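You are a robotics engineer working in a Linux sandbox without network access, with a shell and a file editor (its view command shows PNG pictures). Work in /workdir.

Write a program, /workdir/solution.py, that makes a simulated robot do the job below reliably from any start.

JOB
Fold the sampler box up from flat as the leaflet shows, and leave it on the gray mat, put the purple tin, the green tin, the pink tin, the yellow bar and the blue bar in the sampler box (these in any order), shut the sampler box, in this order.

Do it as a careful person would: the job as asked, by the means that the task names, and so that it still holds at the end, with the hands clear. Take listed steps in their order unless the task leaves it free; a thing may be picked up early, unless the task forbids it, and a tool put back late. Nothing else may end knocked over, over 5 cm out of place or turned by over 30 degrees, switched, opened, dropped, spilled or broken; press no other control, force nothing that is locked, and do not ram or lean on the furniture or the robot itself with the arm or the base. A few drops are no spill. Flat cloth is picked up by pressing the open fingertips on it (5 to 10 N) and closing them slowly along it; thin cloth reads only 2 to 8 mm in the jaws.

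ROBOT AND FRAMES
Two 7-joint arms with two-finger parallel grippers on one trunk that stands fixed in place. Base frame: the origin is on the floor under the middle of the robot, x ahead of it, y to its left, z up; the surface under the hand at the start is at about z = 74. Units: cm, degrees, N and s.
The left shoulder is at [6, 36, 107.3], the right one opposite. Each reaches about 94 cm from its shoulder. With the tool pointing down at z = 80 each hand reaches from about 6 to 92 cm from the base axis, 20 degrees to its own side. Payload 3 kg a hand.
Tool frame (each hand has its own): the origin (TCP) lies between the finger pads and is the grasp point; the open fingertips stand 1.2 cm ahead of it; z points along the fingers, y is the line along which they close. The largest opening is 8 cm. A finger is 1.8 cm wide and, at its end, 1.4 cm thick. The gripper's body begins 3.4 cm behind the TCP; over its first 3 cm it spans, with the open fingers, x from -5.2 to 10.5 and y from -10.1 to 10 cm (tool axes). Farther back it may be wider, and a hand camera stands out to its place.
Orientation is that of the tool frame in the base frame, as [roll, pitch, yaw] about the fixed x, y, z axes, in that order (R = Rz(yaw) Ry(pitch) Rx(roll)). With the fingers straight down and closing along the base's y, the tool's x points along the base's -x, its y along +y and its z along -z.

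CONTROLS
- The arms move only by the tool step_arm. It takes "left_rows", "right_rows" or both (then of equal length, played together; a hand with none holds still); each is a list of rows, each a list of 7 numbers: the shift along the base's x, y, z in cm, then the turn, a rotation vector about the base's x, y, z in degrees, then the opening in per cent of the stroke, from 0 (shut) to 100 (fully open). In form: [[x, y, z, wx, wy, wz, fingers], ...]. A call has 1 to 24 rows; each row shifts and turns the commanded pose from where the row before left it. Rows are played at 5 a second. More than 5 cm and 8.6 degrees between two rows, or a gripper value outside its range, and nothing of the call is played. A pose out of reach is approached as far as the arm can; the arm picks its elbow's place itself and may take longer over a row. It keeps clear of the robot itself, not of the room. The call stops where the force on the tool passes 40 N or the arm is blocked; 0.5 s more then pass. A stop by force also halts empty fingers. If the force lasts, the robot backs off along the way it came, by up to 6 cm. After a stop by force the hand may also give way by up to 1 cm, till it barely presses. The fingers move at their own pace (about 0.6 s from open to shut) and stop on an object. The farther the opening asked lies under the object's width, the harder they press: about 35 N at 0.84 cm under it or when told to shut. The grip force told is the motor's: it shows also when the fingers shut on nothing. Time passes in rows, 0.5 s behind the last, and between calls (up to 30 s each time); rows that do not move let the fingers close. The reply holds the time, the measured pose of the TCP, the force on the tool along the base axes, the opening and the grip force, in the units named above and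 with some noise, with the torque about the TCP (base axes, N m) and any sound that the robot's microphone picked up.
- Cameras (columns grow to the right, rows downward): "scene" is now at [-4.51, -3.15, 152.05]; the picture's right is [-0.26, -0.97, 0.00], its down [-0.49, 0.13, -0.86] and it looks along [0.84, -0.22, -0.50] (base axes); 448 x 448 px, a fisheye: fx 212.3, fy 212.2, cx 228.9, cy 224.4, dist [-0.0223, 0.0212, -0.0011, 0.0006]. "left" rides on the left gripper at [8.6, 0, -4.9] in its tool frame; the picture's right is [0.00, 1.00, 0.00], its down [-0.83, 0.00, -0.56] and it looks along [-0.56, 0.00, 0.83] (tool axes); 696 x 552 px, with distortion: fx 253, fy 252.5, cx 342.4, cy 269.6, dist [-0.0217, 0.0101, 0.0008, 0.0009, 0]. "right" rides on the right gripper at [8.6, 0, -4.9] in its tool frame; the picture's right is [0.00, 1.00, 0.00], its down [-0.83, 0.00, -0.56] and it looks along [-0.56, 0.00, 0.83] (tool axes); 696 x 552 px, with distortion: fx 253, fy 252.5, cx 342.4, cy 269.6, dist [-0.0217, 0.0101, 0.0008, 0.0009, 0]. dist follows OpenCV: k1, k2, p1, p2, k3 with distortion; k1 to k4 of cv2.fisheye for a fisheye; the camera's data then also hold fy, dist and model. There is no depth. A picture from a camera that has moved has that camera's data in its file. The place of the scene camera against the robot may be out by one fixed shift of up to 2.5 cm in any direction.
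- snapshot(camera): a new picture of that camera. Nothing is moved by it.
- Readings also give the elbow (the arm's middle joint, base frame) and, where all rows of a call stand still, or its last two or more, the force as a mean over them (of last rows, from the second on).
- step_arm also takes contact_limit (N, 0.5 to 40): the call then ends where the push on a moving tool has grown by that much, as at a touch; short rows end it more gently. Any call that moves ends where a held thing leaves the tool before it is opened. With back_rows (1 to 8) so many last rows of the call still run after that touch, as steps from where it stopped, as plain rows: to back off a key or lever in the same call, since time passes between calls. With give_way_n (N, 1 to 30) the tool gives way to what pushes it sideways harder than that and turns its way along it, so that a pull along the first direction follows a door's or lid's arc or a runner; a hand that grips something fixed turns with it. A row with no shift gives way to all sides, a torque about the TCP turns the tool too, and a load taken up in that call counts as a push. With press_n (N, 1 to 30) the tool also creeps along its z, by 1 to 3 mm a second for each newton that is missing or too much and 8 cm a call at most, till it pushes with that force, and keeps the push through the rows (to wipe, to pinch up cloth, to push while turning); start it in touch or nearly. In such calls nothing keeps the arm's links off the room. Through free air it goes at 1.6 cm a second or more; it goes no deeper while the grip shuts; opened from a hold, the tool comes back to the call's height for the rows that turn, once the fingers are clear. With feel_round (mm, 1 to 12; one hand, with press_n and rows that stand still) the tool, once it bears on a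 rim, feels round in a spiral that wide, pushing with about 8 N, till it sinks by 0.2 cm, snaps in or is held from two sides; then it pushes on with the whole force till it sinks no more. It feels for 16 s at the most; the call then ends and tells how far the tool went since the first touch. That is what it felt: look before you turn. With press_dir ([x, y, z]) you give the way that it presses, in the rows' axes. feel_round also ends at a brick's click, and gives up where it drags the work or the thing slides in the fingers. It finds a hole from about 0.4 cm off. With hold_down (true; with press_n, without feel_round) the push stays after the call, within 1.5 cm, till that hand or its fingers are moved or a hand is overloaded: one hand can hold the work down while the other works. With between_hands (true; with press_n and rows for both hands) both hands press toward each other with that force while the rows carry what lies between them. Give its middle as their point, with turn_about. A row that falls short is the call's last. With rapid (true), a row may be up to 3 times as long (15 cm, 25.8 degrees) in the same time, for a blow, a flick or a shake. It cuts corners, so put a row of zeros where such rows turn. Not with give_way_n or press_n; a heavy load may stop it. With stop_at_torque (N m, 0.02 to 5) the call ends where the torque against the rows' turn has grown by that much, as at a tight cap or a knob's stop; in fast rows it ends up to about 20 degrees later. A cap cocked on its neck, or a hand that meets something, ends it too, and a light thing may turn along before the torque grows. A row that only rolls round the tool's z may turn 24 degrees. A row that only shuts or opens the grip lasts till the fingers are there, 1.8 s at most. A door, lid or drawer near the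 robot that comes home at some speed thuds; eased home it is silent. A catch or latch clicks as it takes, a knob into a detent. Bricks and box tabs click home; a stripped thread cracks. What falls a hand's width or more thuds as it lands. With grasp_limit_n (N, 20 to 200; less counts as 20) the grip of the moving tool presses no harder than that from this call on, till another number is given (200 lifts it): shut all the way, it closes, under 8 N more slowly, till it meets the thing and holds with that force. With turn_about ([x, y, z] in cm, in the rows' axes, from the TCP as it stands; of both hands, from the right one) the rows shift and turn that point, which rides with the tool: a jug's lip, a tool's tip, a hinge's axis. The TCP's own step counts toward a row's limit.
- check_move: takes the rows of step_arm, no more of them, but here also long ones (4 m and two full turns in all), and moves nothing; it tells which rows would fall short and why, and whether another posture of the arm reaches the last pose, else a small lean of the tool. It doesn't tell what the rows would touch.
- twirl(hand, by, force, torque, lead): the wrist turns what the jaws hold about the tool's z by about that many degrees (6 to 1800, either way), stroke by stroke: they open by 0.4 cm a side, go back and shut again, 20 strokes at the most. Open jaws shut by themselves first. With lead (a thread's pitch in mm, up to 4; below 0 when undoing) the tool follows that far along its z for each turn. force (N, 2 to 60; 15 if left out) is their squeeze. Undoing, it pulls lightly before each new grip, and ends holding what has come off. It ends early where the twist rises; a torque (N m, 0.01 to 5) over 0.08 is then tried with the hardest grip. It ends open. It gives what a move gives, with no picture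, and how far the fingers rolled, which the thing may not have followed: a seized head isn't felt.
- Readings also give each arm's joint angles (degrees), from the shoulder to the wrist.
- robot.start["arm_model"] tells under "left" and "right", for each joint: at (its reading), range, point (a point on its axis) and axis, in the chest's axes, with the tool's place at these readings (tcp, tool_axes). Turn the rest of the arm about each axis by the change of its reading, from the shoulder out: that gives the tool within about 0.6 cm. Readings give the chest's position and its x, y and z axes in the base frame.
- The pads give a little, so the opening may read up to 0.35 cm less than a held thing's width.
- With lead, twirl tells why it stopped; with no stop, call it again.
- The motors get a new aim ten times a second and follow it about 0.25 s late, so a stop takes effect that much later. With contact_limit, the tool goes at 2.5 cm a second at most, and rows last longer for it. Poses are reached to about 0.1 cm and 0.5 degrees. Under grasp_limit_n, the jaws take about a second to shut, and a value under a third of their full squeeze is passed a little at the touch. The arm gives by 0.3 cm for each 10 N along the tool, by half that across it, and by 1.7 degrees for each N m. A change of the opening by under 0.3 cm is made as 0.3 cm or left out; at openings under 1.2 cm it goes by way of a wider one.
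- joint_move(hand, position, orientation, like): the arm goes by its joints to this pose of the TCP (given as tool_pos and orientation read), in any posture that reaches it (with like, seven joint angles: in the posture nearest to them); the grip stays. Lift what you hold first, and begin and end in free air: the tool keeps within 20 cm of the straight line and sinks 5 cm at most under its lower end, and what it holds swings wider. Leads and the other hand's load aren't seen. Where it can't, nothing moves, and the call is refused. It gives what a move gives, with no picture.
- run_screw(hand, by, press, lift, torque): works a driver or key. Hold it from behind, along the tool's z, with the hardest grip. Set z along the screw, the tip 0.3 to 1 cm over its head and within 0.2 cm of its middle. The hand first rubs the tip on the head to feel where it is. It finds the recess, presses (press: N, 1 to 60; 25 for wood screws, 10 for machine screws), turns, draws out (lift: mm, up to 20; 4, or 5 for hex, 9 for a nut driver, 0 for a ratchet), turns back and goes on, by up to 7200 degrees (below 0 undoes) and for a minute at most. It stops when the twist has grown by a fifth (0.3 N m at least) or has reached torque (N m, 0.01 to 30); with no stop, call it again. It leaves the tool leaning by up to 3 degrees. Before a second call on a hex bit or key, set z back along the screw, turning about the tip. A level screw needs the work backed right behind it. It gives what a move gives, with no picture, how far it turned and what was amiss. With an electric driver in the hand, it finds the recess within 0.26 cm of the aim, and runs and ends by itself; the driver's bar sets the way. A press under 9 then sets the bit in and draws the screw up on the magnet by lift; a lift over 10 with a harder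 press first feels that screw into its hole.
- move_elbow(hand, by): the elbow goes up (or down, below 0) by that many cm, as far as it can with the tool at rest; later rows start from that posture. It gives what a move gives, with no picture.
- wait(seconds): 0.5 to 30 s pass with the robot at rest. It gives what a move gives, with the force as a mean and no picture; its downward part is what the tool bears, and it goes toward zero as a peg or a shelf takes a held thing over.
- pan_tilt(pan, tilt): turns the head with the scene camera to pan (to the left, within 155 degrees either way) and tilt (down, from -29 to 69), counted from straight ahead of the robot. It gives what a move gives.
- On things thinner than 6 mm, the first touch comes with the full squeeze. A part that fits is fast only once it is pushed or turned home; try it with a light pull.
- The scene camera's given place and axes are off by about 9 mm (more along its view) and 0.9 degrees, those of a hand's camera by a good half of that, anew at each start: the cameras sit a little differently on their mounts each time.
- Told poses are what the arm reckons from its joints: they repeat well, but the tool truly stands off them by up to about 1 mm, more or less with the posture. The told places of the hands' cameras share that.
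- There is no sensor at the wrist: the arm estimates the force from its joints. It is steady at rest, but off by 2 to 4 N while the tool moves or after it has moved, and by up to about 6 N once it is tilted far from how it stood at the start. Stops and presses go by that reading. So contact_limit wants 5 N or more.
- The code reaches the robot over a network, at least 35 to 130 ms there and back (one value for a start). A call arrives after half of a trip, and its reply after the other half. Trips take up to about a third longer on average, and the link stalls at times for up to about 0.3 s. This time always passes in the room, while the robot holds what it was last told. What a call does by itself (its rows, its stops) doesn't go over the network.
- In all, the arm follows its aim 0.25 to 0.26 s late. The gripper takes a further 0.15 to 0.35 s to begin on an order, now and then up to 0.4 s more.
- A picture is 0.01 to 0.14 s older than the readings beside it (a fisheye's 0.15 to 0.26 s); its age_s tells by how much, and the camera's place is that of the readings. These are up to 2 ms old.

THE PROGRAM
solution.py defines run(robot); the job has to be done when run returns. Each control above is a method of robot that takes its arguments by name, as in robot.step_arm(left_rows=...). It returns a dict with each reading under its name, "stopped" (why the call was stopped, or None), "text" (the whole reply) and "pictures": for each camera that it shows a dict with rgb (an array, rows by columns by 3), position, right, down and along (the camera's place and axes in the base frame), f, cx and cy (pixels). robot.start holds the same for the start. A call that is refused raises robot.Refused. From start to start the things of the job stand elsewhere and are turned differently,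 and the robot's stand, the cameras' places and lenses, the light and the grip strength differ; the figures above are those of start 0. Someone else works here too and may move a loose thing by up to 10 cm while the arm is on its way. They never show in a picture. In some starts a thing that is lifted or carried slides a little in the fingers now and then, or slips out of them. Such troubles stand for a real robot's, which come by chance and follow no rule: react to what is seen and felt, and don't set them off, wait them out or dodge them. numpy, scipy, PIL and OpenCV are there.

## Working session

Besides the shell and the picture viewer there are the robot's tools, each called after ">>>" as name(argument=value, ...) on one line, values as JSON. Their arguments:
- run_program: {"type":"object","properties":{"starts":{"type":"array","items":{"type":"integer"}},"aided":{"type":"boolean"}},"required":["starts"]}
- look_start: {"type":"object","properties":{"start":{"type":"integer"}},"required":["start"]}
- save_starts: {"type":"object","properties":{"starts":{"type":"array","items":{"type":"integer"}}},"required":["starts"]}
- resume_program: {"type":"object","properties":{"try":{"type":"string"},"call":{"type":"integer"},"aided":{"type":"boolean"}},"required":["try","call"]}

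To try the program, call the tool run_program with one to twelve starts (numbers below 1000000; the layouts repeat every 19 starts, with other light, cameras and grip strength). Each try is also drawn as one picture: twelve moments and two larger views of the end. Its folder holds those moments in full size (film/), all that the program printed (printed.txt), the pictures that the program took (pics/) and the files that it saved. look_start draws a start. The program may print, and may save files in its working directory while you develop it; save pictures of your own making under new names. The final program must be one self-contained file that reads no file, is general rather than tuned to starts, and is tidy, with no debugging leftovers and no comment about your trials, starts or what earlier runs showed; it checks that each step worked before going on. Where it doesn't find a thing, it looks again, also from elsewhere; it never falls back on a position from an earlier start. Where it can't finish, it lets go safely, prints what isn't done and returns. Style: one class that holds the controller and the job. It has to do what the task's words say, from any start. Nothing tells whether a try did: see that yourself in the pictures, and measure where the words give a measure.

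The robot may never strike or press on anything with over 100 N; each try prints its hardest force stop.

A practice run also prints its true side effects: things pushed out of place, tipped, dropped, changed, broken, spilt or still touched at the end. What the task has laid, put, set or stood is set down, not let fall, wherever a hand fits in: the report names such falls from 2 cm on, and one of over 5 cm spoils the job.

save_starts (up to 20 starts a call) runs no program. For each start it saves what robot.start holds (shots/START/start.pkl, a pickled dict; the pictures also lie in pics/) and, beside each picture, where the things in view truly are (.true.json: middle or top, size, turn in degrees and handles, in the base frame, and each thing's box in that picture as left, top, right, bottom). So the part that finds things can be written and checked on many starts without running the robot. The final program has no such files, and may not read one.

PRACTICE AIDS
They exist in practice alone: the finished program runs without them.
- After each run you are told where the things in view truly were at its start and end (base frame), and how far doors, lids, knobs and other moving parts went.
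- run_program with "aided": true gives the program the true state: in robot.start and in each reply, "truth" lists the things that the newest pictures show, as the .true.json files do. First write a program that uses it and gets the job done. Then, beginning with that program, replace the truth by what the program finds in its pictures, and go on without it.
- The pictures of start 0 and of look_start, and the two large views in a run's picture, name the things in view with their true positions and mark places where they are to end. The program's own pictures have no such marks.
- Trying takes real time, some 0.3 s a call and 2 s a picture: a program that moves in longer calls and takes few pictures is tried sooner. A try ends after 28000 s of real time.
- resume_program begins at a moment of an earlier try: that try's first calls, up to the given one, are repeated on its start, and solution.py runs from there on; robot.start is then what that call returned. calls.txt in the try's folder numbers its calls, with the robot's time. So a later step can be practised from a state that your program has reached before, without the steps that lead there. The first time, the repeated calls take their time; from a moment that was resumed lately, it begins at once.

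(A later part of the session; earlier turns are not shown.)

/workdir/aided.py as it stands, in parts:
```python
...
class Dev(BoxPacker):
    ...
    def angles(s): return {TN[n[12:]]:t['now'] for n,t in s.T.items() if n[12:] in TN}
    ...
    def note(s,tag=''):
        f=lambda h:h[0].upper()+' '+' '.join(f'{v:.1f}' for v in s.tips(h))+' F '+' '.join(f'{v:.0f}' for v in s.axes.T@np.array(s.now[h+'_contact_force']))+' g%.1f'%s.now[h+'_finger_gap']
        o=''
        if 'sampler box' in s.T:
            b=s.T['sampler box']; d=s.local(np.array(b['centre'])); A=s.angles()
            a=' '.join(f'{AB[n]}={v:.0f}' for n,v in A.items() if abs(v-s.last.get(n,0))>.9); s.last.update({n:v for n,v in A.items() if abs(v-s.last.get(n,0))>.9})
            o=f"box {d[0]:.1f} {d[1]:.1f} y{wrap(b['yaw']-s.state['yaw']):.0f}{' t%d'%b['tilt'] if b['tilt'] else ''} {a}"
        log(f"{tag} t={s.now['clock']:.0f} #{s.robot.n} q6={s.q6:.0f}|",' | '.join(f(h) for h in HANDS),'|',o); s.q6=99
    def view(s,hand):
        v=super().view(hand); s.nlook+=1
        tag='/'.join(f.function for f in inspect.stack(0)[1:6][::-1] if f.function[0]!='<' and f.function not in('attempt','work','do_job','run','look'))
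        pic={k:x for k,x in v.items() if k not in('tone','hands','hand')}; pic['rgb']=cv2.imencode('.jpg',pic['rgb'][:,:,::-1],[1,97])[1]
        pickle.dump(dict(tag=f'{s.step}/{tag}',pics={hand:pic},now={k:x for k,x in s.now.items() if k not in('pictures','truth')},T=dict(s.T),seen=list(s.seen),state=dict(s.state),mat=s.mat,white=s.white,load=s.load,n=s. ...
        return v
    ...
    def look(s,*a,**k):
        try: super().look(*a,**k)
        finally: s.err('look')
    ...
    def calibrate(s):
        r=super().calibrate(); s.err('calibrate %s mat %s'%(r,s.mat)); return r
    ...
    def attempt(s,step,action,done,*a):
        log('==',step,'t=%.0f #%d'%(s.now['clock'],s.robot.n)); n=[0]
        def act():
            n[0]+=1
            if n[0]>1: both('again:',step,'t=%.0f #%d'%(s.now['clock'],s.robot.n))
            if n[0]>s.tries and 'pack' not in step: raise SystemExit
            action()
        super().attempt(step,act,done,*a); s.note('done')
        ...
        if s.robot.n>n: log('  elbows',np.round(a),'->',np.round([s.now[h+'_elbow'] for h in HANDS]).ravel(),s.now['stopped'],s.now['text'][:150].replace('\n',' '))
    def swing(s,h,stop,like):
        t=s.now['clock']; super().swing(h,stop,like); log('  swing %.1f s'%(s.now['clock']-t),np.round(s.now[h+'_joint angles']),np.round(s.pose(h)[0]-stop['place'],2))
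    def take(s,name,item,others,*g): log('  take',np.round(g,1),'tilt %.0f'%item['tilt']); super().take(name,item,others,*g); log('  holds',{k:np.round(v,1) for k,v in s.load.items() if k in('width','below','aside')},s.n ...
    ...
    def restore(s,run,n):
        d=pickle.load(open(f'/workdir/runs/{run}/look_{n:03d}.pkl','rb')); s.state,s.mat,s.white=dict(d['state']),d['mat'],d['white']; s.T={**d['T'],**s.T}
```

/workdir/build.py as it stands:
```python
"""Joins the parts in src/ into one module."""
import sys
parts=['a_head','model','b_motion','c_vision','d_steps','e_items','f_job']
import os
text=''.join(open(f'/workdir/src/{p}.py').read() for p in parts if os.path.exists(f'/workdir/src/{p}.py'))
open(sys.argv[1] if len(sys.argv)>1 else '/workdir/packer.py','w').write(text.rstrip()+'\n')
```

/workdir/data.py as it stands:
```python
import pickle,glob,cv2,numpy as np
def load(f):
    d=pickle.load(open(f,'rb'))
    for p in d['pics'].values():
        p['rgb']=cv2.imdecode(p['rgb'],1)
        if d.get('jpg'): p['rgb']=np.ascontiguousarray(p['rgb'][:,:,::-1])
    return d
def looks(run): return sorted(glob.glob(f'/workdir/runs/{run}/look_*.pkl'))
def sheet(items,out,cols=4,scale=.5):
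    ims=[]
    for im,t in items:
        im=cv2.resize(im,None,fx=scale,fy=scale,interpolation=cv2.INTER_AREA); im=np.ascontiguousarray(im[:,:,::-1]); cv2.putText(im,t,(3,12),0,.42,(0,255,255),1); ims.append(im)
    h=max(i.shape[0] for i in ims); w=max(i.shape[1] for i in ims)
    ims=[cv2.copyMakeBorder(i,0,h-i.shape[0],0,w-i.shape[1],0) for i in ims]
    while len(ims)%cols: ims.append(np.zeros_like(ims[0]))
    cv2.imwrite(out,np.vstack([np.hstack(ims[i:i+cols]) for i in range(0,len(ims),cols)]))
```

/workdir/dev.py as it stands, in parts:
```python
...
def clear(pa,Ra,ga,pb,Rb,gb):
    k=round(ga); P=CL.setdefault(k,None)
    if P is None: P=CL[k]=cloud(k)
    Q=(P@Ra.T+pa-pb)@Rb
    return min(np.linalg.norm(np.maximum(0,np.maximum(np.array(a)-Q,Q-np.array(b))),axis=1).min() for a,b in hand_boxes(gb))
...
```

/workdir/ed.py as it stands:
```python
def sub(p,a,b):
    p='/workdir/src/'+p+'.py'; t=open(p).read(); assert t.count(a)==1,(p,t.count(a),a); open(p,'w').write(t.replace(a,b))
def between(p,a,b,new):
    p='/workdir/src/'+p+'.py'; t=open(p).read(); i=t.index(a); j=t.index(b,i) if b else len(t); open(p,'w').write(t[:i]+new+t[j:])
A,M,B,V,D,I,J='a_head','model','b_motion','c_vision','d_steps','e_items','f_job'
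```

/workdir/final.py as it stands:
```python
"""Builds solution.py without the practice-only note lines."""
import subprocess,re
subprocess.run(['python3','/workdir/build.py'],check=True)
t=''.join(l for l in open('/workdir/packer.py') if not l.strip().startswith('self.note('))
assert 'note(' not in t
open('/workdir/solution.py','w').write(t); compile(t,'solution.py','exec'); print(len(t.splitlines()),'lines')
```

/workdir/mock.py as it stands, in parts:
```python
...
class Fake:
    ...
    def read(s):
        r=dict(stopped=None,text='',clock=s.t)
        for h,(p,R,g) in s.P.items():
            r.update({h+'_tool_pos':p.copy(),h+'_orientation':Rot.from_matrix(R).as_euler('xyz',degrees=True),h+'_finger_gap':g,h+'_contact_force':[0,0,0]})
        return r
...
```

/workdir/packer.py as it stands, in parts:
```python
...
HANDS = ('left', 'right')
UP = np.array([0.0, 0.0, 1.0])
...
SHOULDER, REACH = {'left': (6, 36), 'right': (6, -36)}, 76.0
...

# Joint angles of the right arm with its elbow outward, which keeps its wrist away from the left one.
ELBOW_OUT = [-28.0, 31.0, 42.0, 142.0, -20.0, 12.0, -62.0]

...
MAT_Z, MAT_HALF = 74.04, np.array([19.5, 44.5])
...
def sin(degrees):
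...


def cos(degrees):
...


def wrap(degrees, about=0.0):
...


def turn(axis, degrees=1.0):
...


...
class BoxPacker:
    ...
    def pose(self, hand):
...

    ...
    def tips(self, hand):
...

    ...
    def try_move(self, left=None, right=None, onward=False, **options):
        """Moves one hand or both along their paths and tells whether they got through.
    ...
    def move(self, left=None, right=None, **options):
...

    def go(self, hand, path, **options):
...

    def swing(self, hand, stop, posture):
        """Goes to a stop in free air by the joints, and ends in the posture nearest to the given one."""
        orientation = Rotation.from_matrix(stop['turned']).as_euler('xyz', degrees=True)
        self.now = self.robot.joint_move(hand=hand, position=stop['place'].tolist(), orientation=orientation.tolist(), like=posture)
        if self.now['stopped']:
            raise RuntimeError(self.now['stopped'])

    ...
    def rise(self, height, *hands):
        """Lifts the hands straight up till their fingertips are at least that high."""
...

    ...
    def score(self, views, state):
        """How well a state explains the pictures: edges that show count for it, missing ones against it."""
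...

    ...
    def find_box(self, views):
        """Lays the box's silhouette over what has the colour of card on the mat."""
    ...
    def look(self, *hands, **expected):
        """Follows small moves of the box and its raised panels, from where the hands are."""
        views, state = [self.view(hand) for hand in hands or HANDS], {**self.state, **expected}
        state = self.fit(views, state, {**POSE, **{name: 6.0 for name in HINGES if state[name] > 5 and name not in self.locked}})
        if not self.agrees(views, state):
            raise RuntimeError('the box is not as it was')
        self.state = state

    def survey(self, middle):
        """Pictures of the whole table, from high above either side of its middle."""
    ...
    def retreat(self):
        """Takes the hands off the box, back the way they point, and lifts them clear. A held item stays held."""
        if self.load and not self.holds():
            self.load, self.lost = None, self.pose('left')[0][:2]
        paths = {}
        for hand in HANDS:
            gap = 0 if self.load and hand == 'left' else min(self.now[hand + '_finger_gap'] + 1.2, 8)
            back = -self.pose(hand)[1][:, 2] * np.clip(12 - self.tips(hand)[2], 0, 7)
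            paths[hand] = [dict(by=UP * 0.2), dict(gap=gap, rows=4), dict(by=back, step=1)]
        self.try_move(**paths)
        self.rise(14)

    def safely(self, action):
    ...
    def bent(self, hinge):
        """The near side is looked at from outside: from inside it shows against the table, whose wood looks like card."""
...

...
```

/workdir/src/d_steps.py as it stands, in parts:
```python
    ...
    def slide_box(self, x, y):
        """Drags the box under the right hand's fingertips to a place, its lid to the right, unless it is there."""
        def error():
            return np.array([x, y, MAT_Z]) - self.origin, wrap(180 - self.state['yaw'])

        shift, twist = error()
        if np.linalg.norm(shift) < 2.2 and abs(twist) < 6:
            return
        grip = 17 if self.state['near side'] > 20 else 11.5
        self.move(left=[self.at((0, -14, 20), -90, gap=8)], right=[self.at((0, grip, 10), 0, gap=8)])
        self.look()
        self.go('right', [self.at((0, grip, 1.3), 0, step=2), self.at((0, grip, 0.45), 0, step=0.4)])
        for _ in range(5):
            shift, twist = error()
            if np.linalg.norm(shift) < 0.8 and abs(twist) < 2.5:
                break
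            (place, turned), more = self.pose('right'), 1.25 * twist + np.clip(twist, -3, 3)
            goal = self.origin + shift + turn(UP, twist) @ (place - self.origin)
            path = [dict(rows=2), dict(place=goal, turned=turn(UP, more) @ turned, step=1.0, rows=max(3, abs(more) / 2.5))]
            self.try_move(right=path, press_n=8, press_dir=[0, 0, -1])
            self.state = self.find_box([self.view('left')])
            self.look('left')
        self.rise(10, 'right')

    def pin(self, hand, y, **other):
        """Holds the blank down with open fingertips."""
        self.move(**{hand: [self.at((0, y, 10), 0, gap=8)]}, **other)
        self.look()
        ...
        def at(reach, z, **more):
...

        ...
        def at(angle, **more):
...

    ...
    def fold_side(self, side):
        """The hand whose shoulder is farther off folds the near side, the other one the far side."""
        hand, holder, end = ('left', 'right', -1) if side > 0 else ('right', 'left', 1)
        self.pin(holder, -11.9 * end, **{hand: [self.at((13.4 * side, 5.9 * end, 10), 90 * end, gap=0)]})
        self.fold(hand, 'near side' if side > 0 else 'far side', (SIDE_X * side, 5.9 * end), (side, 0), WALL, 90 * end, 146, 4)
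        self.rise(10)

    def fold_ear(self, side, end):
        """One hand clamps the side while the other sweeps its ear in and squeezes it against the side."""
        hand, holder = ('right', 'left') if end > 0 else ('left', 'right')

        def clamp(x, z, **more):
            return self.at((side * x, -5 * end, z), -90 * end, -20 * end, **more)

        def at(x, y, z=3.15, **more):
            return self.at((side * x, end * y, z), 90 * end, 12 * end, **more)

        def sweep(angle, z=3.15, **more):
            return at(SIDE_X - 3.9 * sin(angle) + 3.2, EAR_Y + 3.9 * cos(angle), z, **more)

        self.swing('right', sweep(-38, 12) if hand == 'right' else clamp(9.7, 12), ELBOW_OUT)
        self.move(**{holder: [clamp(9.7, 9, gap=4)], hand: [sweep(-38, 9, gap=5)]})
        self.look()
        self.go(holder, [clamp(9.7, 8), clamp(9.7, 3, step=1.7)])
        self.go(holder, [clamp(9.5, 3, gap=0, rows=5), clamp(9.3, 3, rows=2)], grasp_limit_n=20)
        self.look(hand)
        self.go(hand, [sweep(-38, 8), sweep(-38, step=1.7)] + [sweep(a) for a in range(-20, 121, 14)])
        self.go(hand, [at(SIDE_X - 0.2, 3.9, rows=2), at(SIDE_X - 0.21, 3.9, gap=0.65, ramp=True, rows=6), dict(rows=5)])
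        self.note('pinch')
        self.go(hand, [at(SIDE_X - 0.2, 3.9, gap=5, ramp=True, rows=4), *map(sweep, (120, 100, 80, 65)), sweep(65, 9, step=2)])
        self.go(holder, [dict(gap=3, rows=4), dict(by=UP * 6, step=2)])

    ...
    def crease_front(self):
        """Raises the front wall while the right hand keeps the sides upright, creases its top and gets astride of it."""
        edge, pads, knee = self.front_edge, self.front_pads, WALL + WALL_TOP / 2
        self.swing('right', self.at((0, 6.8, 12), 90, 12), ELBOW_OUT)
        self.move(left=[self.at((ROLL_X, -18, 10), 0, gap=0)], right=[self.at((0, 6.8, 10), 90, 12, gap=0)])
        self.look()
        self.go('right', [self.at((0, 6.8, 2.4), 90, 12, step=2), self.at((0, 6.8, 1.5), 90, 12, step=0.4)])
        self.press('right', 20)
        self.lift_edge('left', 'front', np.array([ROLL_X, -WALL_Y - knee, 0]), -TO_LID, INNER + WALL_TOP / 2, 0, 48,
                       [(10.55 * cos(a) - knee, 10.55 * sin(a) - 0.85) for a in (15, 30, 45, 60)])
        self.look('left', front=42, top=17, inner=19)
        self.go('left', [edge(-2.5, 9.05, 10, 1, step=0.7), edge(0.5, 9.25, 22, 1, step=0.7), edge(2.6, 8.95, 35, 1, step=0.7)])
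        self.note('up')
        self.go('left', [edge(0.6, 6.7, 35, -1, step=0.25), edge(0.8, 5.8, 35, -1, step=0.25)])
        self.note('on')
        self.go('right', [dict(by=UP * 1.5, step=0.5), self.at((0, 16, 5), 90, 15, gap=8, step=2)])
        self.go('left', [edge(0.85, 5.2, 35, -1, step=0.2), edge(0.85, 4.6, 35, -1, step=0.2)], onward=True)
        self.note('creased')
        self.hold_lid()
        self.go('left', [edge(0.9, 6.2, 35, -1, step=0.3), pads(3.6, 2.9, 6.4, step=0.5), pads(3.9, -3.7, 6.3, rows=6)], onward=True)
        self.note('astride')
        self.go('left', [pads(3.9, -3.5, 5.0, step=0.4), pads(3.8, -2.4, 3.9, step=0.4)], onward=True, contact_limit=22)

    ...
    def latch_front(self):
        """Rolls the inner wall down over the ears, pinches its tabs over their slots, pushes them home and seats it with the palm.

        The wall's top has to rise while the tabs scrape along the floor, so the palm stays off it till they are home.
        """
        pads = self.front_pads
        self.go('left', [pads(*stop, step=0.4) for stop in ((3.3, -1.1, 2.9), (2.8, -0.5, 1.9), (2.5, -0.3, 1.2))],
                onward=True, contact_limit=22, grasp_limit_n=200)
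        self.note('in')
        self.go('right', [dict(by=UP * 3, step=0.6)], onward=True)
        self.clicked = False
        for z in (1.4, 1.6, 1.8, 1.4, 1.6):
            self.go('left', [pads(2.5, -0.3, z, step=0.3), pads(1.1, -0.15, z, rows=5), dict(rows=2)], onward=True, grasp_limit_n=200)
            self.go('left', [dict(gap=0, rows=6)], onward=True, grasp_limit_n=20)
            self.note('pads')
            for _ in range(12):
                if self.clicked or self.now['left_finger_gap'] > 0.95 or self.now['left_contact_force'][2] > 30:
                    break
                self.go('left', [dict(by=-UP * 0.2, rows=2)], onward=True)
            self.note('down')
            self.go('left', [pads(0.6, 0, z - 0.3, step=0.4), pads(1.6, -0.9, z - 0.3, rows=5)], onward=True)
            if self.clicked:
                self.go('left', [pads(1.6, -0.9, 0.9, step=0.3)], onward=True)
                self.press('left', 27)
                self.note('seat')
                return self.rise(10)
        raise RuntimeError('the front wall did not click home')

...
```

```bash
cd /workdir && grep -h "MOVED\|^>>" runs/079_start11[45]/trace.txt | cut -c1-120; python3 - <<'EOF'
from ed import *
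sub(V,'''        """Follows small moves of the box and its raised panels, from where the hands are."""''','''        """Follows small moves of the box and its raised panels, from where the hands are, and checks expected angles."""''')
sub(V,'''            raise RuntimeError('the box is not as it was')
''','''            raise RuntimeError('the box is not as it was')
        if expected and self.score(views, state) < self.score(views, self.state):
            raise RuntimeError('the card has not followed the hand')
''')
t=open('/workdir/src/d_steps.py').read()
a=t.index('        """Drags the box under the right hand'); b=t.index("        self.rise(10, 'right')\n")
new='''        """Drags the box under the right hand's fingertips to a place, its lid to the right, unless it is there.

        The box turns with the fingers only while it slides, so a turn is made along a small loop.
        """
        def error():
            return np.array([x, y, MAT_Z]) - self.origin, wrap(180 - self.state['yaw'])

        shift, twist = error()
        if np.linalg.norm(shift) < 2.2 and abs(twist) < 6:
            return
        grip = 17 if self.state['near side'] > 20 else 11.5
        self.move(left=[self.at((0, -15 - max(shift[1], 0), 20), -90, gap=8)], right=[self.at((0, grip, 10), 0, gap=8)])
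        self.look()
        for _ in range(5):
            shift, twist = error()
            if np.linalg.norm(shift) < 0.8 and abs(twist) < 2.5:
                break
            self.go('right', [dict(by=UP, step=0.5), self.at((0, grip, 1.3), 0, step=2), self.at((0, grip, 0.45), 0, step=0.4)])
            (place, turned), loop = self.pose('right'), min(abs(twist) / 6, 1.5)
            way = self.origin + shift + turn(UP, twist) @ (place - self.origin) - place
            path = [dict(place=place + way * part + loop * np.array([cos(360 * part) - 1, sin(360 * part), 0]),
                         turned=turn(UP, 1.25 * twist * part) @ turned, step=1.2) for part in np.arange(1, 11) / 10]
            self.try_move(right=[dict(rows=2)] + path, press_n=8, press_dir=[0, 0, -1])
            self.state = self.find_box([self.view('left')])
            self.look('left')
'''
open('/workdir/src/d_steps.py','w').write(t[:a]+new+t[b:])
sub(D,'''            self.note('pads')
            for _ in range(12):''','''            self.note('pads')
            if self.now['left_finger_gap'] < 0.6:
                break
            for _ in range(12):''')
sub(J,'''        """Takes the hands off the box, back the way they point, and lifts them clear. A held item stays held."""''','''        """Takes the hands off the box, back the way they point, and lifts them clear. A held item stays held.

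        Arms that block each other come free when the higher hand moves outward.
        """''')
sub(J,'''        self.try_move(**paths)
        self.rise(14)
''','''        if not self.try_move(**paths) and 'other arm' in self.now['text']:
            hand = max(HANDS, key=lambda each: self.tips(each)[2])
            self.try_move(**{hand: [dict(by=np.array([0, 10 * np.sign(SHOULDER[hand][1]), 3]), step=2)]})
        self.rise(14)
''')
EOF
python3 build.py; cat > solution.py <<'EOF'
import sys
sys.path.insert(0,'/workdir')
from aided import *
def run(robot):
    s=Dev(robot); s.step='x'; s.calibrate()
    s.attempt('near',lambda:(s.slide_box(s.mat[0]-7,s.mat[1]-3),s.fold_side(1)),lambda:s.bent('near side'))
    print('\n'.join(l[:110] for l in open('trace.txt').read().splitlines() if l.startswith(('  look','  review','  STOP','  NOTE','  !!'))))
EOF
```

```text
  MOVED sampler box [0.1 0.3 2. ] tilt 16 t=420
  MOVED sampler box [-0.1 -0.4 -1.9] tilt 1 t=423
  MOVED yellow bar [2.8 1.  0. ] tilt 0 t=507
>> pack the yellow bar: the fingers did not get down beside the yellow bar
>> again: pack the yellow bar t=523 #327
>> The box is folded, packed and shut.
  MOVED sampler box [-0.3  0.2  2. ] tilt 16 t=428
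  MOVED sampler box [ 0.2 -0.5 -1.8] tilt 1 t=432
  MOVED yellow bar [ 0.4 -6.8  0. ] tilt 0 t=519
>> pack the yellow bar: the fingers missed the yellow bar
>> again: pack the yellow bar t=535 #316
>> The box is folded, packed and shut.
```

>>> run_program(starts=[124,111,108], aided=true)

```text
start 124: the program ran to its end; ended at 126 s after 90 calls; force stops 0; side effects: none; picture: runs/080_start124/film.png
truly, at the start (base frame, cm): sampler box middle [58.9, -17.3, 74.2], turned -155.0 degrees; gray mat top [62.1, -11.0, 74.0], turned -90.0 degrees; purple tin middle [63.0, 24.7, 75.9], turned 111.0 degrees; sampler box inside top [58.9, -17.4, 74.3], turned -155.0 degrees; green tin middle [71.4, 28.0, 75.9], turned 111.0 degrees; pink tin middle [79.8, 31.2, 75.9], turned 111.0 degrees; yellow bar middle [69.5, 19.1, 75.9], turned 111.0 degrees; blue bar middle [78.8, 22.7, 75.9], turned 111.0 degrees; cream prep board middle [72.8, 24.5, 74.5], turned 111.0 degrees; sampler box back wall middle [63.2, -26.5, 74.2], turned to -0.0 degrees (shut 90.0, open 0.0); sampler box right side middle [48.2, -22.3, 74.2], turned to -0.0 degrees (shut 90.0, open 0.0); sampler box right back ear middle [52.6, -31.5, 74.2], turned to 0.0 degrees (shut 90.0, open 0.0); sampler box left side middle [69.5, -12.3, 74.2], turned to -0.0 degrees (shut 90.0, open 0.0); sampler box left back ear middle [73.8, -21.5, 74.2], turned to 0.0 degrees (shut 90.0, open 0.0); sampler box front wall middle [54.5, -8.1, 74.2], turned to -0.0 degrees (shut 90.0, open 0.0); sampler box lid middle [67.4, -35.4, 74.2], turned to 0.0 degrees (shut 90.0, open 0.0)
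truly, at the end (base frame, cm): sampler box middle [55.3, -14.1, 74.2], turned 178.0 degrees; gray mat top [62.1, -11.0, 74.0], turned -90.0 degrees; purple tin middle [63.0, 24.7, 75.9], turned 111.0 degrees; sampler box inside top [55.3, -14.3, 74.3], turned 178.0 degrees; green tin middle [71.4, 28.0, 75.9], turned 111.0 degrees; pink tin middle [79.8, 31.2, 75.9], turned 111.0 degrees; yellow bar middle [69.5, 19.1, 75.9], turned 111.0 degrees; blue bar middle [78.8, 22.7, 75.9], turned 111.0 degrees; sampler box lid middle [54.6, -34.1, 74.2], turned to 0.0 degrees (shut 90.0, open 0.0); sampler box right front ear middle [46.1, -3.6, 76.7], turned to -0.3 degrees (shut 90.0, open 0.0); sampler box lid flap middle [54.2, -43.4, 74.2], turned to 0.0 degrees (shut 90.0, open 0.0); sampler box left lid wing middle [65.3, -34.8, 74.2], turned to 0.4 degrees (shut 90.0, open 0.0); sampler box right lid wing middle [43.8, -34.0, 74.2], turned to 0.1 degrees (shut 90.0, open 0.0); sampler box back wall middle [54.9, -24.3, 74.2], turned to -0.0 degrees (shut 90.0, open 0.0); sampler box right side middle [45.8, -13.8, 76.8], turned to 82.3 degrees (shut 90.0, open 0.0); sampler box right back ear middle [45.4, -23.9, 76.7], turned to -0.3 degrees (shut 90.0, open 0.0)
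truly, parts that move: sampler box back wall turns from 90 (shut) to 0 (open) degrees: -0 at the start, -0 to 0.7 on the way, -0 at the end; sampler box right side turns from 90 (shut) to 0 (open) degrees: -0 at the start, -0 to 143.1 on the way, 82.3 at the end; sampler box right back ear turns from 90 (shut) to 0 (open) degrees: 0 at the start, -14.7 to 1.2 on the way, -0.3 at the end; sampler box left side turns from 90 (shut) to 0 (open) degrees: -0 at the start, -0 to -0 on the way, 0 at the end; sampler box left back ear turns from 90 (shut) to 0 (open) degrees: 0 at the start, 0 to 1.3 on the way, 1 at the end; sampler box front wall turns from 90 (shut) to 0 (open) degrees: -0 at the start, -0 to 0.1 on the way, 0 at the end; sampler box lid turns from 90 (shut) to 0 (open) degrees: 0 at the start, 0 to 0 on the way, 0 at the end; sampler box right lid wing turns from 90 (shut) to 0 (open) degrees: 0 at the start, 0 to 0.1 on the way, 0.1 at the end
near: a pose is out of reach
again: near t=72 #52
  look L10 366:0.84 at 58.8 -17.3 205.2 err -0.05 -0.00 0.2 
  look L12 126:0.82 at 54.7 -15.1 190.8 err -0.02 -0.01 -0.0 
  look L14 134:0.83 at 54.2 -14.7 185.3 err -0.04 -0.08 0.0 
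  look L16 139:0.83 at 54.5 -14.4 182.8 err -0.03 -0.02 -0.0 
  look L18 135:0.84 at 54.8 -14.2 181.0 err 0.01 -0.00 -0.3 
  look L20 216:0.82 at 54.9 -14.1 181.0 err 0.07 0.09 -0.3 
  look L21 29:0.81 at 54.9 -14.0 181.4 err 0.10 0.21 0.6 
  NOTE left hand out of reach, approached as far as the arm can: row 3 (row 3: the arm would meet the other ar
  review nS=26 L23 130:0.59 182:0.79 at 57.4 -15.3 170.8 err 0.01 0.01 0.0 nS 49:26
  look L25 341:0.84 at 57.4 -15.3 170.9 err -0.02 0.03 0.0 nS 49:36
  look L27 151:0.82 at 56.6 -14.6 173.0 err -0.04 0.00 0.1 nS 48:39
  look L29 153:0.83 at 56.1 -14.2 175.1 err -0.02 -0.01 -0.0 nS 48:40
  look L31 154:0.82 at 55.8 -14.1 177.0 err -0.05 -0.02 0.1 nS 48:40
  look L33 155:0.82 at 55.5 -14.1 178.3 err -0.05 -0.03 0.1 nS 48:39
  look L35 220:0.82 at 55.5 -14.1 178.3 err -0.01 0.04 0.2 
  look L36 35:0.83 at 55.6 -13.9 178.9 err 0.15 0.19 0.7 
  review nS=80 L38 163:0.86 188:0.85 at 55.3 -14.2 178.0 err 0.05 -0.06 0.1

start 111: the program ran to its end; ended at 73 s after 49 calls; force stops 0; side effects: none; picture: runs/080_start111/film.png
truly, at the start (base frame, cm): sampler box middle [60.3, -7.4, 74.2], turned -164.0 degrees; gray mat top [67.1, -6.0, 74.0], turned -90.0 degrees; purple tin middle [73.9, 38.8, 75.9], turned -10.0 degrees; sampler box inside top [60.4, -7.5, 74.3], turned -164.0 degrees; green tin middle [72.3, 29.9, 75.9], turned -10.0 degrees; pink tin middle [70.7, 21.1, 75.9], turned -10.0 degrees; yellow bar middle [65.7, 36.2, 75.9], turned -10.0 degrees; blue bar middle [63.9, 26.3, 75.9], turned -10.0 degrees; sampler box back wall middle [63.1, -17.2, 74.2], turned to -0.0 degrees (shut 90.0, open 0.0); sampler box left back ear middle [74.3, -14.0, 74.2], turned to 0.0 degrees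 (shut 90.0, open 0.0); sampler box lid middle [65.7, -26.6, 74.2], turned to 0.0 degrees (shut 90.0, open 0.0); sampler box right back ear middle [51.7, -20.3, 74.2], turned to 0.0 degrees (shut 90.0, open 0.0); sampler box left side middle [71.7, -4.2, 74.2], turned to -0.0 degrees (shut 90.0, open 0.0); sampler box right side middle [49.0, -10.5, 74.2], turned to 0.0 degrees (shut 90.0, open 0.0); sampler box left lid wing middle [76.1, -24.1, 74.2], turned to 0.0 degrees (shut 90.0, open 0.0); sampler box right lid wing middle [55.4, -29.8, 74.2], turned to 0.0 degrees (shut 90.0, open 0.0)
truly, at the end (base frame, cm): sampler box middle [59.9, -8.7, 74.2], turned 180.0 degrees; gray mat top [67.1, -6.0, 74.0], turned -90.0 degrees; purple tin middle [73.9, 38.8, 75.9], turned -10.0 degrees; sampler box inside top [59.9, -8.9, 74.3], turned 180.0 degrees; green tin middle [72.3, 29.9, 75.9], turned -10.0 degrees; pink tin middle [70.7, 21.1, 75.9], turned -10.0 degrees; yellow bar middle [65.7, 36.2, 75.9], turned -10.0 degrees; blue bar middle [63.9, 26.3, 75.9], turned -10.0 degrees; sampler box lid middle [59.7, -28.7, 74.2], turned to 0.0 degrees (shut 90.0, open 0.0); sampler box right front ear middle [50.4, 1.6, 76.7], turned to -0.4 degrees (shut 90.0, open 0.0); sampler box lid flap middle [59.6, -38.0, 74.2], turned to 0.0 degrees (shut 90.0, open 0.0); sampler box left lid wing middle [70.5, -29.1, 74.2], turned to 0.0 degrees (shut 90.0, open 0.0); sampler box right lid wing middle [49.0, -28.9, 74.2], turned to 0.0 degrees (shut 90.0, open 0.0); sampler box back wall middle [59.8, -18.9, 74.2], turned to -0.0 degrees (shut 90.0, open 0.0); sampler box right side middle [50.3, -8.6, 76.8], turned to 80.8 degrees (shut 90.0, open 0.0); sampler box right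 back ear middle [50.2, -18.8, 76.7], turned to -0.4 degrees (shut 90.0, open 0.0)
truly, parts that move: sampler box back wall turns from 90 (shut) to 0 (open) degrees: -0 at the start, -0 to -0 on the way, -0 at the end; sampler box left back ear turns from 90 (shut) to 0 (open) degrees: 0 at the start, 0 to 1.2 on the way, 1.2 at the end; sampler box lid turns from 90 (shut) to 0 (open) degrees: 0 at the start, 0 to 0 on the way, 0 at the end; sampler box right back ear turns from 90 (shut) to 0 (open) degrees: 0 at the start, -9.6 to 1.3 on the way, -0.4 at the end; sampler box left side turns from 90 (shut) to 0 (open) degrees: -0 at the start, -0 to -0 on the way, 0 at the end; sampler box right side turns from 90 (shut) to 0 (open) degrees: 0 at the start, 0 to 140.6 on the way, 80.8 at the end; sampler box left lid wing turns from 90 (shut) to 0 (open) degrees: 0 at the start, 0 to 0 on the way, 0 at the end; sampler box right lid wing turns from 90 (shut) to 0 (open) degrees: 0 at the start, 0 to 0 on the way, 0 at the end
  look L10 313:0.80 at 60.4 -7.3 195.6 err 0.07 0.12 -0.2 
  look L12 130:0.76 at 58.7 -8.5 187.0 err 0.04 0.04 0.2 
  look L14 138:0.75 at 59.3 -8.6 183.6 err 0.05 0.05 0.2 
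  look L16 135:0.76 at 59.9 -8.6 181.1 err 0.05 -0.02 0.2 
  look L18 208:0.81 at 59.9 -8.5 181.1 err 0.06 0.10 0.2 
  look L19 39:0.76 at 59.9 -8.5 181.3 err 0.08 0.14 0.4 
  review nS=79 L21 168:0.81 185:0.84 at 60.0 -8.6 179.6 err 0.11 0.06 0.0

start 108: the program ran to its end; ended at 79 s after 53 calls; force stops 0; side effects: none; picture: runs/080_start108/film.png
truly, at the start (base frame, cm): sampler box middle [48.4, -10.4, 74.2], turned 170.0 degrees; gray mat top [52.1, -11.0, 74.0], turned -90.0 degrees; purple tin middle [56.9, 32.3, 75.9], turned 70.0 degrees; sampler box inside top [48.4, -10.6, 74.3], turned 170.0 degrees; green tin middle [65.3, 29.2, 75.9], turned 70.0 degrees; pink tin middle [73.8, 26.2, 75.9], turned 70.0 degrees; yellow bar middle [58.1, 23.8, 75.9], turned 70.0 degrees; blue bar middle [67.5, 20.4, 75.9], turned 70.0 degrees; box leaflet middle [80.1, -11.0, 87.3], turned -90.0 degrees; sampler box left side middle [60.0, -12.6, 74.2], turned to -0.0 degrees (shut 90.0, open 0.0); sampler box left back ear middle [58.2, -22.5, 74.2], turned to 0.0 degrees (shut 90.0, open 0.0); sampler box left front ear middle [61.8, -2.5, 74.2], turned to -0.0 degrees (shut 90.0, open 0.0); sampler box back wall middle [46.6, -20.5, 74.2], turned to -0.0 degrees (shut 90.0, open 0.0); sampler box front wall middle [50.3, -0.4, 74.2], turned to -0.0 degrees (shut 90.0, open 0.0); sampler box wall top middle [50.8, 2.5, 74.2], turned to -0.0 degrees (shut 90.0, open 0.0); cream prep board middle [64.1, 25.7, 74.5], turned 70.0 degrees
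truly, at the end (base frame, cm): sampler box middle [45.3, -13.9, 74.2], turned 178.0 degrees; gray mat top [52.1, -11.0, 74.0], turned -90.0 degrees; sampler box inside top [45.2, -14.1, 74.3], turned 178.0 degrees; green tin middle [65.3, 29.2, 75.9], turned 70.0 degrees; pink tin middle [73.8, 26.2, 75.9], turned 70.0 degrees; yellow bar middle [58.1, 23.8, 75.9], turned 70.0 degrees; blue bar middle [67.5, 20.4, 75.9], turned 70.0 degrees; sampler box lid middle [44.4, -33.9, 74.2], turned to -0.0 degrees (shut 90.0, open 0.0); sampler box right front ear middle [36.2, -3.3, 76.7], turned to -0.3 degrees (shut 90.0, open 0.0); sampler box lid flap middle [44.0, -43.2, 74.2], turned to 0.0 degrees (shut 90.0, open 0.0); sampler box left lid wing middle [55.1, -34.7, 74.2], turned to 0.1 degrees (shut 90.0, open 0.0); sampler box right lid wing middle [33.6, -33.8, 74.2], turned to 0.1 degrees (shut 90.0, open 0.0); sampler box back wall middle [44.8, -24.1, 74.2], turned to -0.0 degrees (shut 90.0, open 0.0); sampler box right side middle [35.8, -13.5, 76.8], turned to 81.6 degrees (shut 90.0, open 0.0); sampler box right back ear middle [35.3, -23.7, 76.7], turned to -0.3 degrees (shut 90.0, open 0.0); sampler box left back ear middle [56.5, -24.6, 74.2], turned to 1.2 degrees (shut 90.0, open 0.0)
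truly, parts that move: sampler box left side turns from 90 (shut) to 0 (open) degrees: -0 at the start, -0 to -0 on the way, 0 at the end; sampler box left back ear turns from 90 (shut) to 0 (open) degrees: 0 at the start, 0 to 1.2 on the way, 1.2 at the end; sampler box left front ear turns from 90 (shut) to 0 (open) degrees: -0 at the start, -0 to -0 on the way, -0 at the end; sampler box back wall turns from 90 (shut) to 0 (open) degrees: -0 at the start, -0 to -0 on the way, -0 at the end; sampler box front wall turns from 90 (shut) to 0 (open) degrees: -0 at the start, -0 to 0.1 on the way, 0.1 at the end; sampler box wall top turns from 90 (shut) to 0 (open) degrees: -0 at the start, -0.1 to -0 on the way, -0.1 at the end; sampler box left lid wing turns from 90 (shut) to 0 (open) degrees: 0 at the start, 0 to 0.1 on the way, 0.1 at the end; sampler box lid flap turns from 90 (shut) to 0 (open) degrees: 0 at the start, 0 to 0 on the way, 0 at the end
  look L10 332:0.84 at 48.5 -10.5 169.8 err 0.13 -0.07 -0.0 
  look L12 145:0.79 at 46.6 -12.8 173.2 err 0.04 -0.09 0.2 
  look L14 146:0.80 at 45.8 -13.8 175.6 err 0.05 -0.08 0.5 
  look L16 153:0.79 at 45.5 -14.0 177.3 err 0.04 -0.10 0.4 
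  look L18 154:0.78 at 45.3 -14.1 178.6 err 0.08 -0.06 0.4 
  look L20 220:0.85 at 45.3 -14.0 178.6 err 0.07 0.04 0.4 
  look L21 35:0.81 at 45.3 -13.9 178.7 err 0.12 0.04 0.3 
  review nS=80 L23 169:0.84 180:0.90 at 45.4 -14.0 177.7 err 0.11 -0.10 0.2
```

```bash
cd /workdir && cat kin.py | head -60; grep -A12 "L21" runs/080_start124/trace.txt | cut -c1-220; python3 - <<'EOF'
import sys,glob; sys.path.insert(0,'/workdir')
from data import *
for run,ns in (('080_start124',(21,36)),('080_start111',(19,)),('080_start108',(21,)),('079_start114',(19,)),('079_start102',(19,21,23))):
  for n in ns:
    d=load(f'/workdir/runs/{run}/look_{n:03d}.pkl'); w=d['now']
    print(run,n,d['tag'][-9:],*(f"{h[0]} {np.round(w[h+'_joint angles'])} el {np.round(w[h+'_elbow'])}" for h in('left','right')))
EOF
```

```text
import numpy as np, pickle
from scipy.spatial.transform import Rotation as Rot
def rot(a,t):
    K=np.array([[0,-a[2],a[1]],[a[2],0,-a[0]],[-a[1],a[0],0]]); return np.eye(3)+np.sin(t)*K+(1-np.cos(t))*K@K
class Arm:
    def __init__(s,start,h):
        m=start['arm_model'][h]; c=np.array(start['chest position'])
        s.q0=np.array(m['at']); s.rng=np.array(m['range']); s.pt=np.array(m['point'])+c
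        s.ax=np.array(m['axis']); s.ax/=np.linalg.norm(s.ax,axis=1)[:,None]; s.tcp=np.array(m['tcp'])+c; s.R0=np.array(m['tool_axes']).T
    def fk(s,q):
        R=np.eye(3); t=np.zeros(3); P=[];A=[]
        for i in range(7):
            p=R@s.pt[i]+t; a=R@s.ax[i]; P.append(p); A.append(a)
            Q=rot(a,np.radians(q[i]-s.q0[i])); R=Q@R; t=Q@(t-p)+p
        return R@s.tcp+t,R@s.R0,np.array(P),np.array(A)
    def ik(s,p,R,q,it=100,mid=0.0):
        q=np.array(q,float); c=s.rng.mean(1); w=(s.rng[:,1]-s.rng[:,0])/2
        for k in range(it):
            p0,R0,P,A=s.fk(q); e=np.r_[p-p0,20*Rot.from_matrix(R@R0.T).as_rotvec()]
            J=np.vstack([np.cross(A,p0-P).T,20*A.T])
            Ji=J.T@np.linalg.inv(J@J.T+1.0*np.eye(6)); d=Ji@e
            if mid and k<it-10: u=(q-c)/w; d+=(np.eye(7)-np.linalg.pinv(J)@J)@(-mid*u**5/(w/100))
            d*=min(1,0.2/np.abs(d).max()+1e-12); q=np.clip(q+np.degrees(d),s.rng[:,0],s.rng[:,1])
            if not mid and np.linalg.norm(e)<0.02: break
        return q,np.linalg.norm(e)
    def margin(s,q): return np.minimum(q-s.rng[:,0],s.rng[:,1]-q)
START=pickle.load(open('/workdir/shots/0/start.pkl','rb'))
ARM={h:Arm(START,h) for h in('left','right')}
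if __name__=='__main__':
    np.set_printoptions(precision=2,suppress=True)
    for h,q in(('left',[22.3, 51.2, 11.5, 93.9, 30.4, 28.7, 86.6]),('right',[16.1, 37.6, 4.4, 73.9, 8.6, 100.7, 19.4])):
        p,R,P,A=ARM[h].fk(q); print(p,Rot.from_matrix(R).as_euler('xyz',degrees=True),P[3],ARM[h].rng.T)
  look L21 29:0.81 at 54.9 -14.0 181.4 err 0.10 0.21 0.6 
floor 0.000 t=55 #44 q6=16| L 16.5 -6.0 0.5 F -1 1 0 g0.0 | R 0.1 12.0 0.3 F -5 0 18 g8.0 | box 0.1 0.1 y-0 
one t=59 #45 q6=16| L 16.4 -5.9 0.6 F -0 1 1 g0.0 | R 0.2 12.0 0.3 F -3 1 20 g8.0 | box -0.1 0.2 y-1 nS=5 nBE=1 fBE=1
two t=63 #46 q6=16| L 12.2 -5.9 4.6 F 4 -1 5 g0.0 | R 0.2 12.0 0.3 F -3 1 19 g8.0 | box -0.2 0.2 y-1 nS=67
  NOTE left hand out of reach, approached as far as the arm can: row 3 (row 3: the arm would meet the other arm; short by 0.7 cm and 0.0 degrees)
>> near: a pose is out of reach
  MOVED sampler box [ 2.4 -1.1  0. ] tilt 0 t=64
  review nS=26 L23 130:0.59 182:0.79 at 57.4 -15.3 170.8 err 0.01 0.01 0.0 nS 49:26
>> again: near t=72 #52
  look L25 341:0.84 at 57.4 -15.3 170.9 err -0.02 0.03 0.0 nS 49:36
  look L27 151:0.82 at 56.6 -14.6 173.0 err -0.04 0.00 0.1 nS 48:39
  look L29 153:0.83 at 56.1 -14.2 175.1 err -0.02 -0.01 -0.0 nS 48:40
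  look L31 154:0.82 at 55.8 -14.1 177.0 err -0.05 -0.02 0.1 nS 48:40
080_start124 21 lift_edge l [ 44.  26.   7. 123.  -6.  32. -34.] el [ 20.  21. 132.] r [ 24.  30.  -9. 134.  17.  16.  -2.] el [ 28. -28. 131.]
080_start124 36 lift_edge l [ 43.  26.   7. 123.  -6.  32. -38.] el [ 21.  21. 132.] r [ 23.  30.  -9. 134.  16.  16.   2.] el [ 28. -28. 131.]
080_start111 19 lift_edge l [ 22.  26.  21. 125. -18.  32. -33.] el [ 24.  26. 132.] r [ 25.  36.  -8. 122.  12.  22.   7.] el [ 29. -26. 128.]
080_start108 21 lift_edge l [ 51.  18.   8. 136.  -6.  26. -28.] el [ 16.  21. 135.] r [ 10.  22.   2. 152.  -9.   5.  23.] el [ 25. -32. 133.]
079_start114 19 slide_box l [ 20.  10.  13. 125.  -3.  45. -33.] el [ 18.  30. 137.] r [ 30.  30. -16. 137.  28.  16.  35.] el [ 27. -27. 131.]
079_start102 19 slide_box l [ 22.  11.  12. 123.  -4.  46. -34.] el [ 18.  29. 137.] r [ 45.  32. -28. 135.  45.  21.  27.] el [ 25. -22. 130.]
079_start102 21 _side/pin l [ 33.  23.  18. 125. -12.  34. -28.] el [ 21.  23. 133.] r [ 49.  18. -35. 137.  20.  30.  -4.] el [ 20. -27. 135.]
079_start102 23 lift_edge l [ 34.  25.  17. 125. -14.  31. -28.] el [ 22.  23. 132.] r [ 21.  30.  -6. 135.  12.  16.   3.] el [ 28. -29. 131.]
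```

```bash
cd /workdir && cat > solution.py <<'EOF'
import sys
sys.path.insert(0,'/workdir')
from aided import *
def run(robot):
    s=Dev(robot); s.restore('080_start124',19); s.step='x'
    def margin(tag,side):
        hand,holder,end=('left','right',-1) if side>0 else ('right','left',1); o=[]
        for X,z in ((16.5,.5),(12.2,4.6),(10,4.6),(8.5,4),(7,2.8)):
            a=s.at((X*side,5.9*end,z),90*end)['place']; b=s.at((X*side,(5.9-9)*end,z),90*end)['place']; p=s.pose(hand)[0]
            t=s.robot.check_move(**{hand+'_rows':[[*map(float,a-p),0,0,0,0],[*map(float,b-a),0,0,0,0]]})['text']
            m=re.findall(r'short by ([\d.]+)',t); o.append(round(9-float(m[-1]),1) if m else '>9')
        print(tag,o,*(np.round(s.now[h+'_joint angles']).astype(int) for h in HANDS),np.round(s.now['right_elbow']))
    def pin(side,tag):
        hand,holder,end=('left','right',-1) if side>0 else ('right','left',1)
        s.pin(holder,-11.9*end,**{hand:[s.at((13.4*side,5.9*end,10),90*end,gap=0)]}); margin(tag,side); s.rise(10)
    pin(1,'as is')
    s.swing('right',s.at((0,11.9,12),0),ELBOW_OUT); pin(1,'out')
    s.swing('right',s.at((0,11.9,12),0),ELBOW_OUT[:6]+[20]); pin(1,'out q7')
    pin(-1,'far')
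EOF
grep -n "L18\|L20" runs/080_start124/trace.txt | head -2 >/dev/null; sed -n 30,40p runs/080_start124/calls.txt
```

```text
30 40.5 s snapshot
31 40.7 s snapshot
32 42.1 s step_arm
33 43.6 s step_arm
34 43.7 s snapshot
35 43.8 s snapshot
36 45.6 s step_arm
37 47.0 s step_arm
38 47.7 s step_arm
39 49.2 s step_arm
40 49.9 s step_arm
```

>>> resume_program(try="080_start124", call=32, aided=true)

```text
start 124: the program ran to its end; ended at 74 s after 50 calls; force stops 0; side effects: none; picture: runs/081_start124/film.png
truly, at the start (base frame, cm): sampler box middle [58.9, -17.3, 74.2], turned -155.0 degrees; gray mat top [62.1, -11.0, 74.0], turned -90.0 degrees; purple tin middle [63.0, 24.7, 75.9], turned 111.0 degrees; sampler box inside top [58.9, -17.4, 74.3], turned -155.0 degrees; green tin middle [71.4, 28.0, 75.9], turned 111.0 degrees; pink tin middle [79.8, 31.2, 75.9], turned 111.0 degrees; yellow bar middle [69.5, 19.1, 75.9], turned 111.0 degrees; blue bar middle [78.8, 22.7, 75.9], turned 111.0 degrees; cream prep board middle [72.8, 24.5, 74.5], turned 111.0 degrees; sampler box back wall middle [63.2, -26.5, 74.2], turned to -0.0 degrees (shut 90.0, open 0.0); sampler box right side middle [48.2, -22.3, 74.2], turned to -0.0 degrees (shut 90.0, open 0.0); sampler box right back ear middle [52.6, -31.5, 74.2], turned to 0.0 degrees (shut 90.0, open 0.0); sampler box left side middle [69.5, -12.3, 74.2], turned to -0.0 degrees (shut 90.0, open 0.0); sampler box left back ear middle [73.8, -21.5, 74.2], turned to 0.0 degrees (shut 90.0, open 0.0); sampler box front wall middle [54.5, -8.1, 74.2], turned to -0.0 degrees (shut 90.0, open 0.0); sampler box lid middle [67.4, -35.4, 74.2], turned to 0.0 degrees (shut 90.0, open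 0.0)
truly, at the end (base frame, cm): sampler box middle [54.9, -14.2, 74.2], turned -179.0 degrees; gray mat top [62.1, -11.0, 74.0], turned -90.0 degrees; purple tin middle [63.0, 24.7, 75.9], turned 111.0 degrees; sampler box inside top [54.9, -14.3, 74.3], turned -179.0 degrees; green tin middle [71.4, 28.0, 75.9], turned 111.0 degrees; pink tin middle [79.8, 31.2, 75.9], turned 111.0 degrees; yellow bar middle [69.5, 19.1, 75.9], turned 111.0 degrees; blue bar middle [78.8, 22.7, 75.9], turned 111.0 degrees; sampler box wall top middle [54.7, -1.1, 74.2], turned to -0.0 degrees (shut 90.0, open 0.0); sampler box front wall middle [54.7, -4.0, 74.2], turned to 0.0 degrees (shut 90.0, open 0.0); sampler box inner wall middle [54.6, 1.8, 74.2], turned to 0.0 degrees (shut 90.0, open 0.0); sampler box left back ear middle [66.8, -24.1, 74.2], turned to 0.0 degrees (shut 90.0, open 0.0); sampler box left side middle [66.7, -14.0, 74.2], turned to 0.0 degrees (shut 90.0, open 0.0); sampler box right front ear middle [43.0, -4.2, 74.2], turned to 0.0 degrees (shut 90.0, open 0.0); sampler box left front ear middle [66.5, -3.8, 74.2], turned to 0.0 degrees (shut 90.0, open 0.0); sampler box back wall middle [55.1, -24.4, 74.2], turned to -0.0 degrees (shut 90.0, open 0.0)
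truly, parts that move: sampler box back wall turns from 90 (shut) to 0 (open) degrees: -0 at the start, -0 to -0 on the way, -0 at the end; sampler box right side turns from 90 (shut) to 0 (open) degrees: -0 at the start, -0 to -0 on the way, 0 at the end; sampler box right back ear turns from 90 (shut) to 0 (open) degrees: 0 at the start, 0 to 0 on the way, 0 at the end; sampler box left side turns from 90 (shut) to 0 (open) degrees: -0 at the start, -0 to -0 on the way, 0 at the end; sampler box left back ear turns from 90 (shut) to 0 (open) degrees: 0 at the start, 0 to 0 on the way, 0 at the end; sampler box front wall turns from 90 (shut) to 0 (open) degrees: -0 at the start, -0 to -0 on the way, 0 at the end; sampler box lid turns from 90 (shut) to 0 (open) degrees: 0 at the start, 0 to 0 on the way, 0 at the end; sampler box right lid wing turns from 90 (shut) to 0 (open) degrees: 0 at the start, 0 to 0 on the way, 0 at the end
as is [3.4, 4.4, 3.2, 1.7, -0.3] [ 44  23   7 123  -5  34 -34] [ 27  30 -12 133  21  18  -5] [ 27. -27. 130.]
out [3.4, 4.5, 3.3, 1.9, 0.0] [ 44  23   7 124  -5  34 -34] [ 28  30 -13 134  22  18  -6] [ 27. -27. 130.]
out q7 [7.3, 5.6, 5.9, 6.3, 6.7] [ 44  23   8 124  -5  34 -34] [-10  31  17 133 -29  18  31] [ 29. -38. 130.]
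far ['>9', '>9', '>9', '>9', '>9'] [ 47  42  -8 109  11  30  32] [-21  41  40 104 -35  48 -54] [ 32. -40. 127.]
```

```bash
cd /workdir && python3 - <<'EOF'
from ed import *
sub(A,'''# Joint angles of the right arm with its elbow outward, which keeps its wrist away from the left one.
ELBOW_OUT = [-28.0, 31.0, 42.0, 142.0, -20.0, 12.0, -62.0]''','''# The first six joint angles of the right arm with its elbow outward, which keeps its wrist away from the left one.
ELBOW_OUT = [-28.0, 31.0, 42.0, 142.0, -20.0, 12.0]''')
sub(B,'''    def swing(self, hand, stop, posture):
        """Goes to a stop in free air by the joints, and ends in the posture nearest to the given one."""
        orientation = Rotation.from_matrix(stop['turned']).as_euler('xyz', degrees=True)
        self.now = self.robot.joint_move(hand=hand, position=stop['place'].tolist(), orientation=orientation.tolist(), like=posture)
''','''    def swing(self, stop, wrist=-62.0):
        """Takes the right hand to a stop in free air by the joints, its elbow outward and its last joint near `wrist`."""
        orientation = Rotation.from_matrix(stop['turned']).as_euler('xyz', degrees=True)
        self.now = self.robot.joint_move(hand='right', position=stop['place'].tolist(), orientation=orientation.tolist(),
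                                         like=ELBOW_OUT + [wrist])
''')
sub(D,"self.swing('right', sweep(-38, 12) if hand == 'right' else clamp(9.7, 12), ELBOW_OUT)","self.swing(sweep(-38, 12) if hand == 'right' else clamp(9.7, 12))")
sub(D,"self.swing('right', self.at((0, 6.8, 12), 90, 12), ELBOW_OUT)","self.swing(self.at((0, 6.8, 12), 90, 12))")
sub(D,'''        self.pin(holder, -11.9 * end,''','''        if holder == 'right':
            self.swing(self.at((0, 11.9, 12), 0), 20.0)
        self.pin(holder, -11.9 * end,''')
t=open('aided.py').read()
t=t.replace("def swing(s,h,stop,like):\n        t=s.now['clock']; super().swing(h,stop,like);","def swing(s,stop,wrist=-62.):\n        h='right'; t=s.now['clock']; super().swing(stop,wrist);")
open('aided.py','w').write(t)
EOF
grep -n "swing" src/*.py | cut -c1-140; python3 final.py; cp solution.py final_082.py
```

```text
src/b_motion.py:111:    def swing(self, stop, wrist=-62.0):
src/d_steps.py:91:            self.swing(self.at((0, 11.9, 12), 0), 20.0)
src/d_steps.py:109:        self.swing(sweep(-38, 12) if hand == 'right' else clamp(9.7, 12))
src/d_steps.py:144:        self.swing(self.at((0, 6.8, 12), 90, 12))
1222 lines
```

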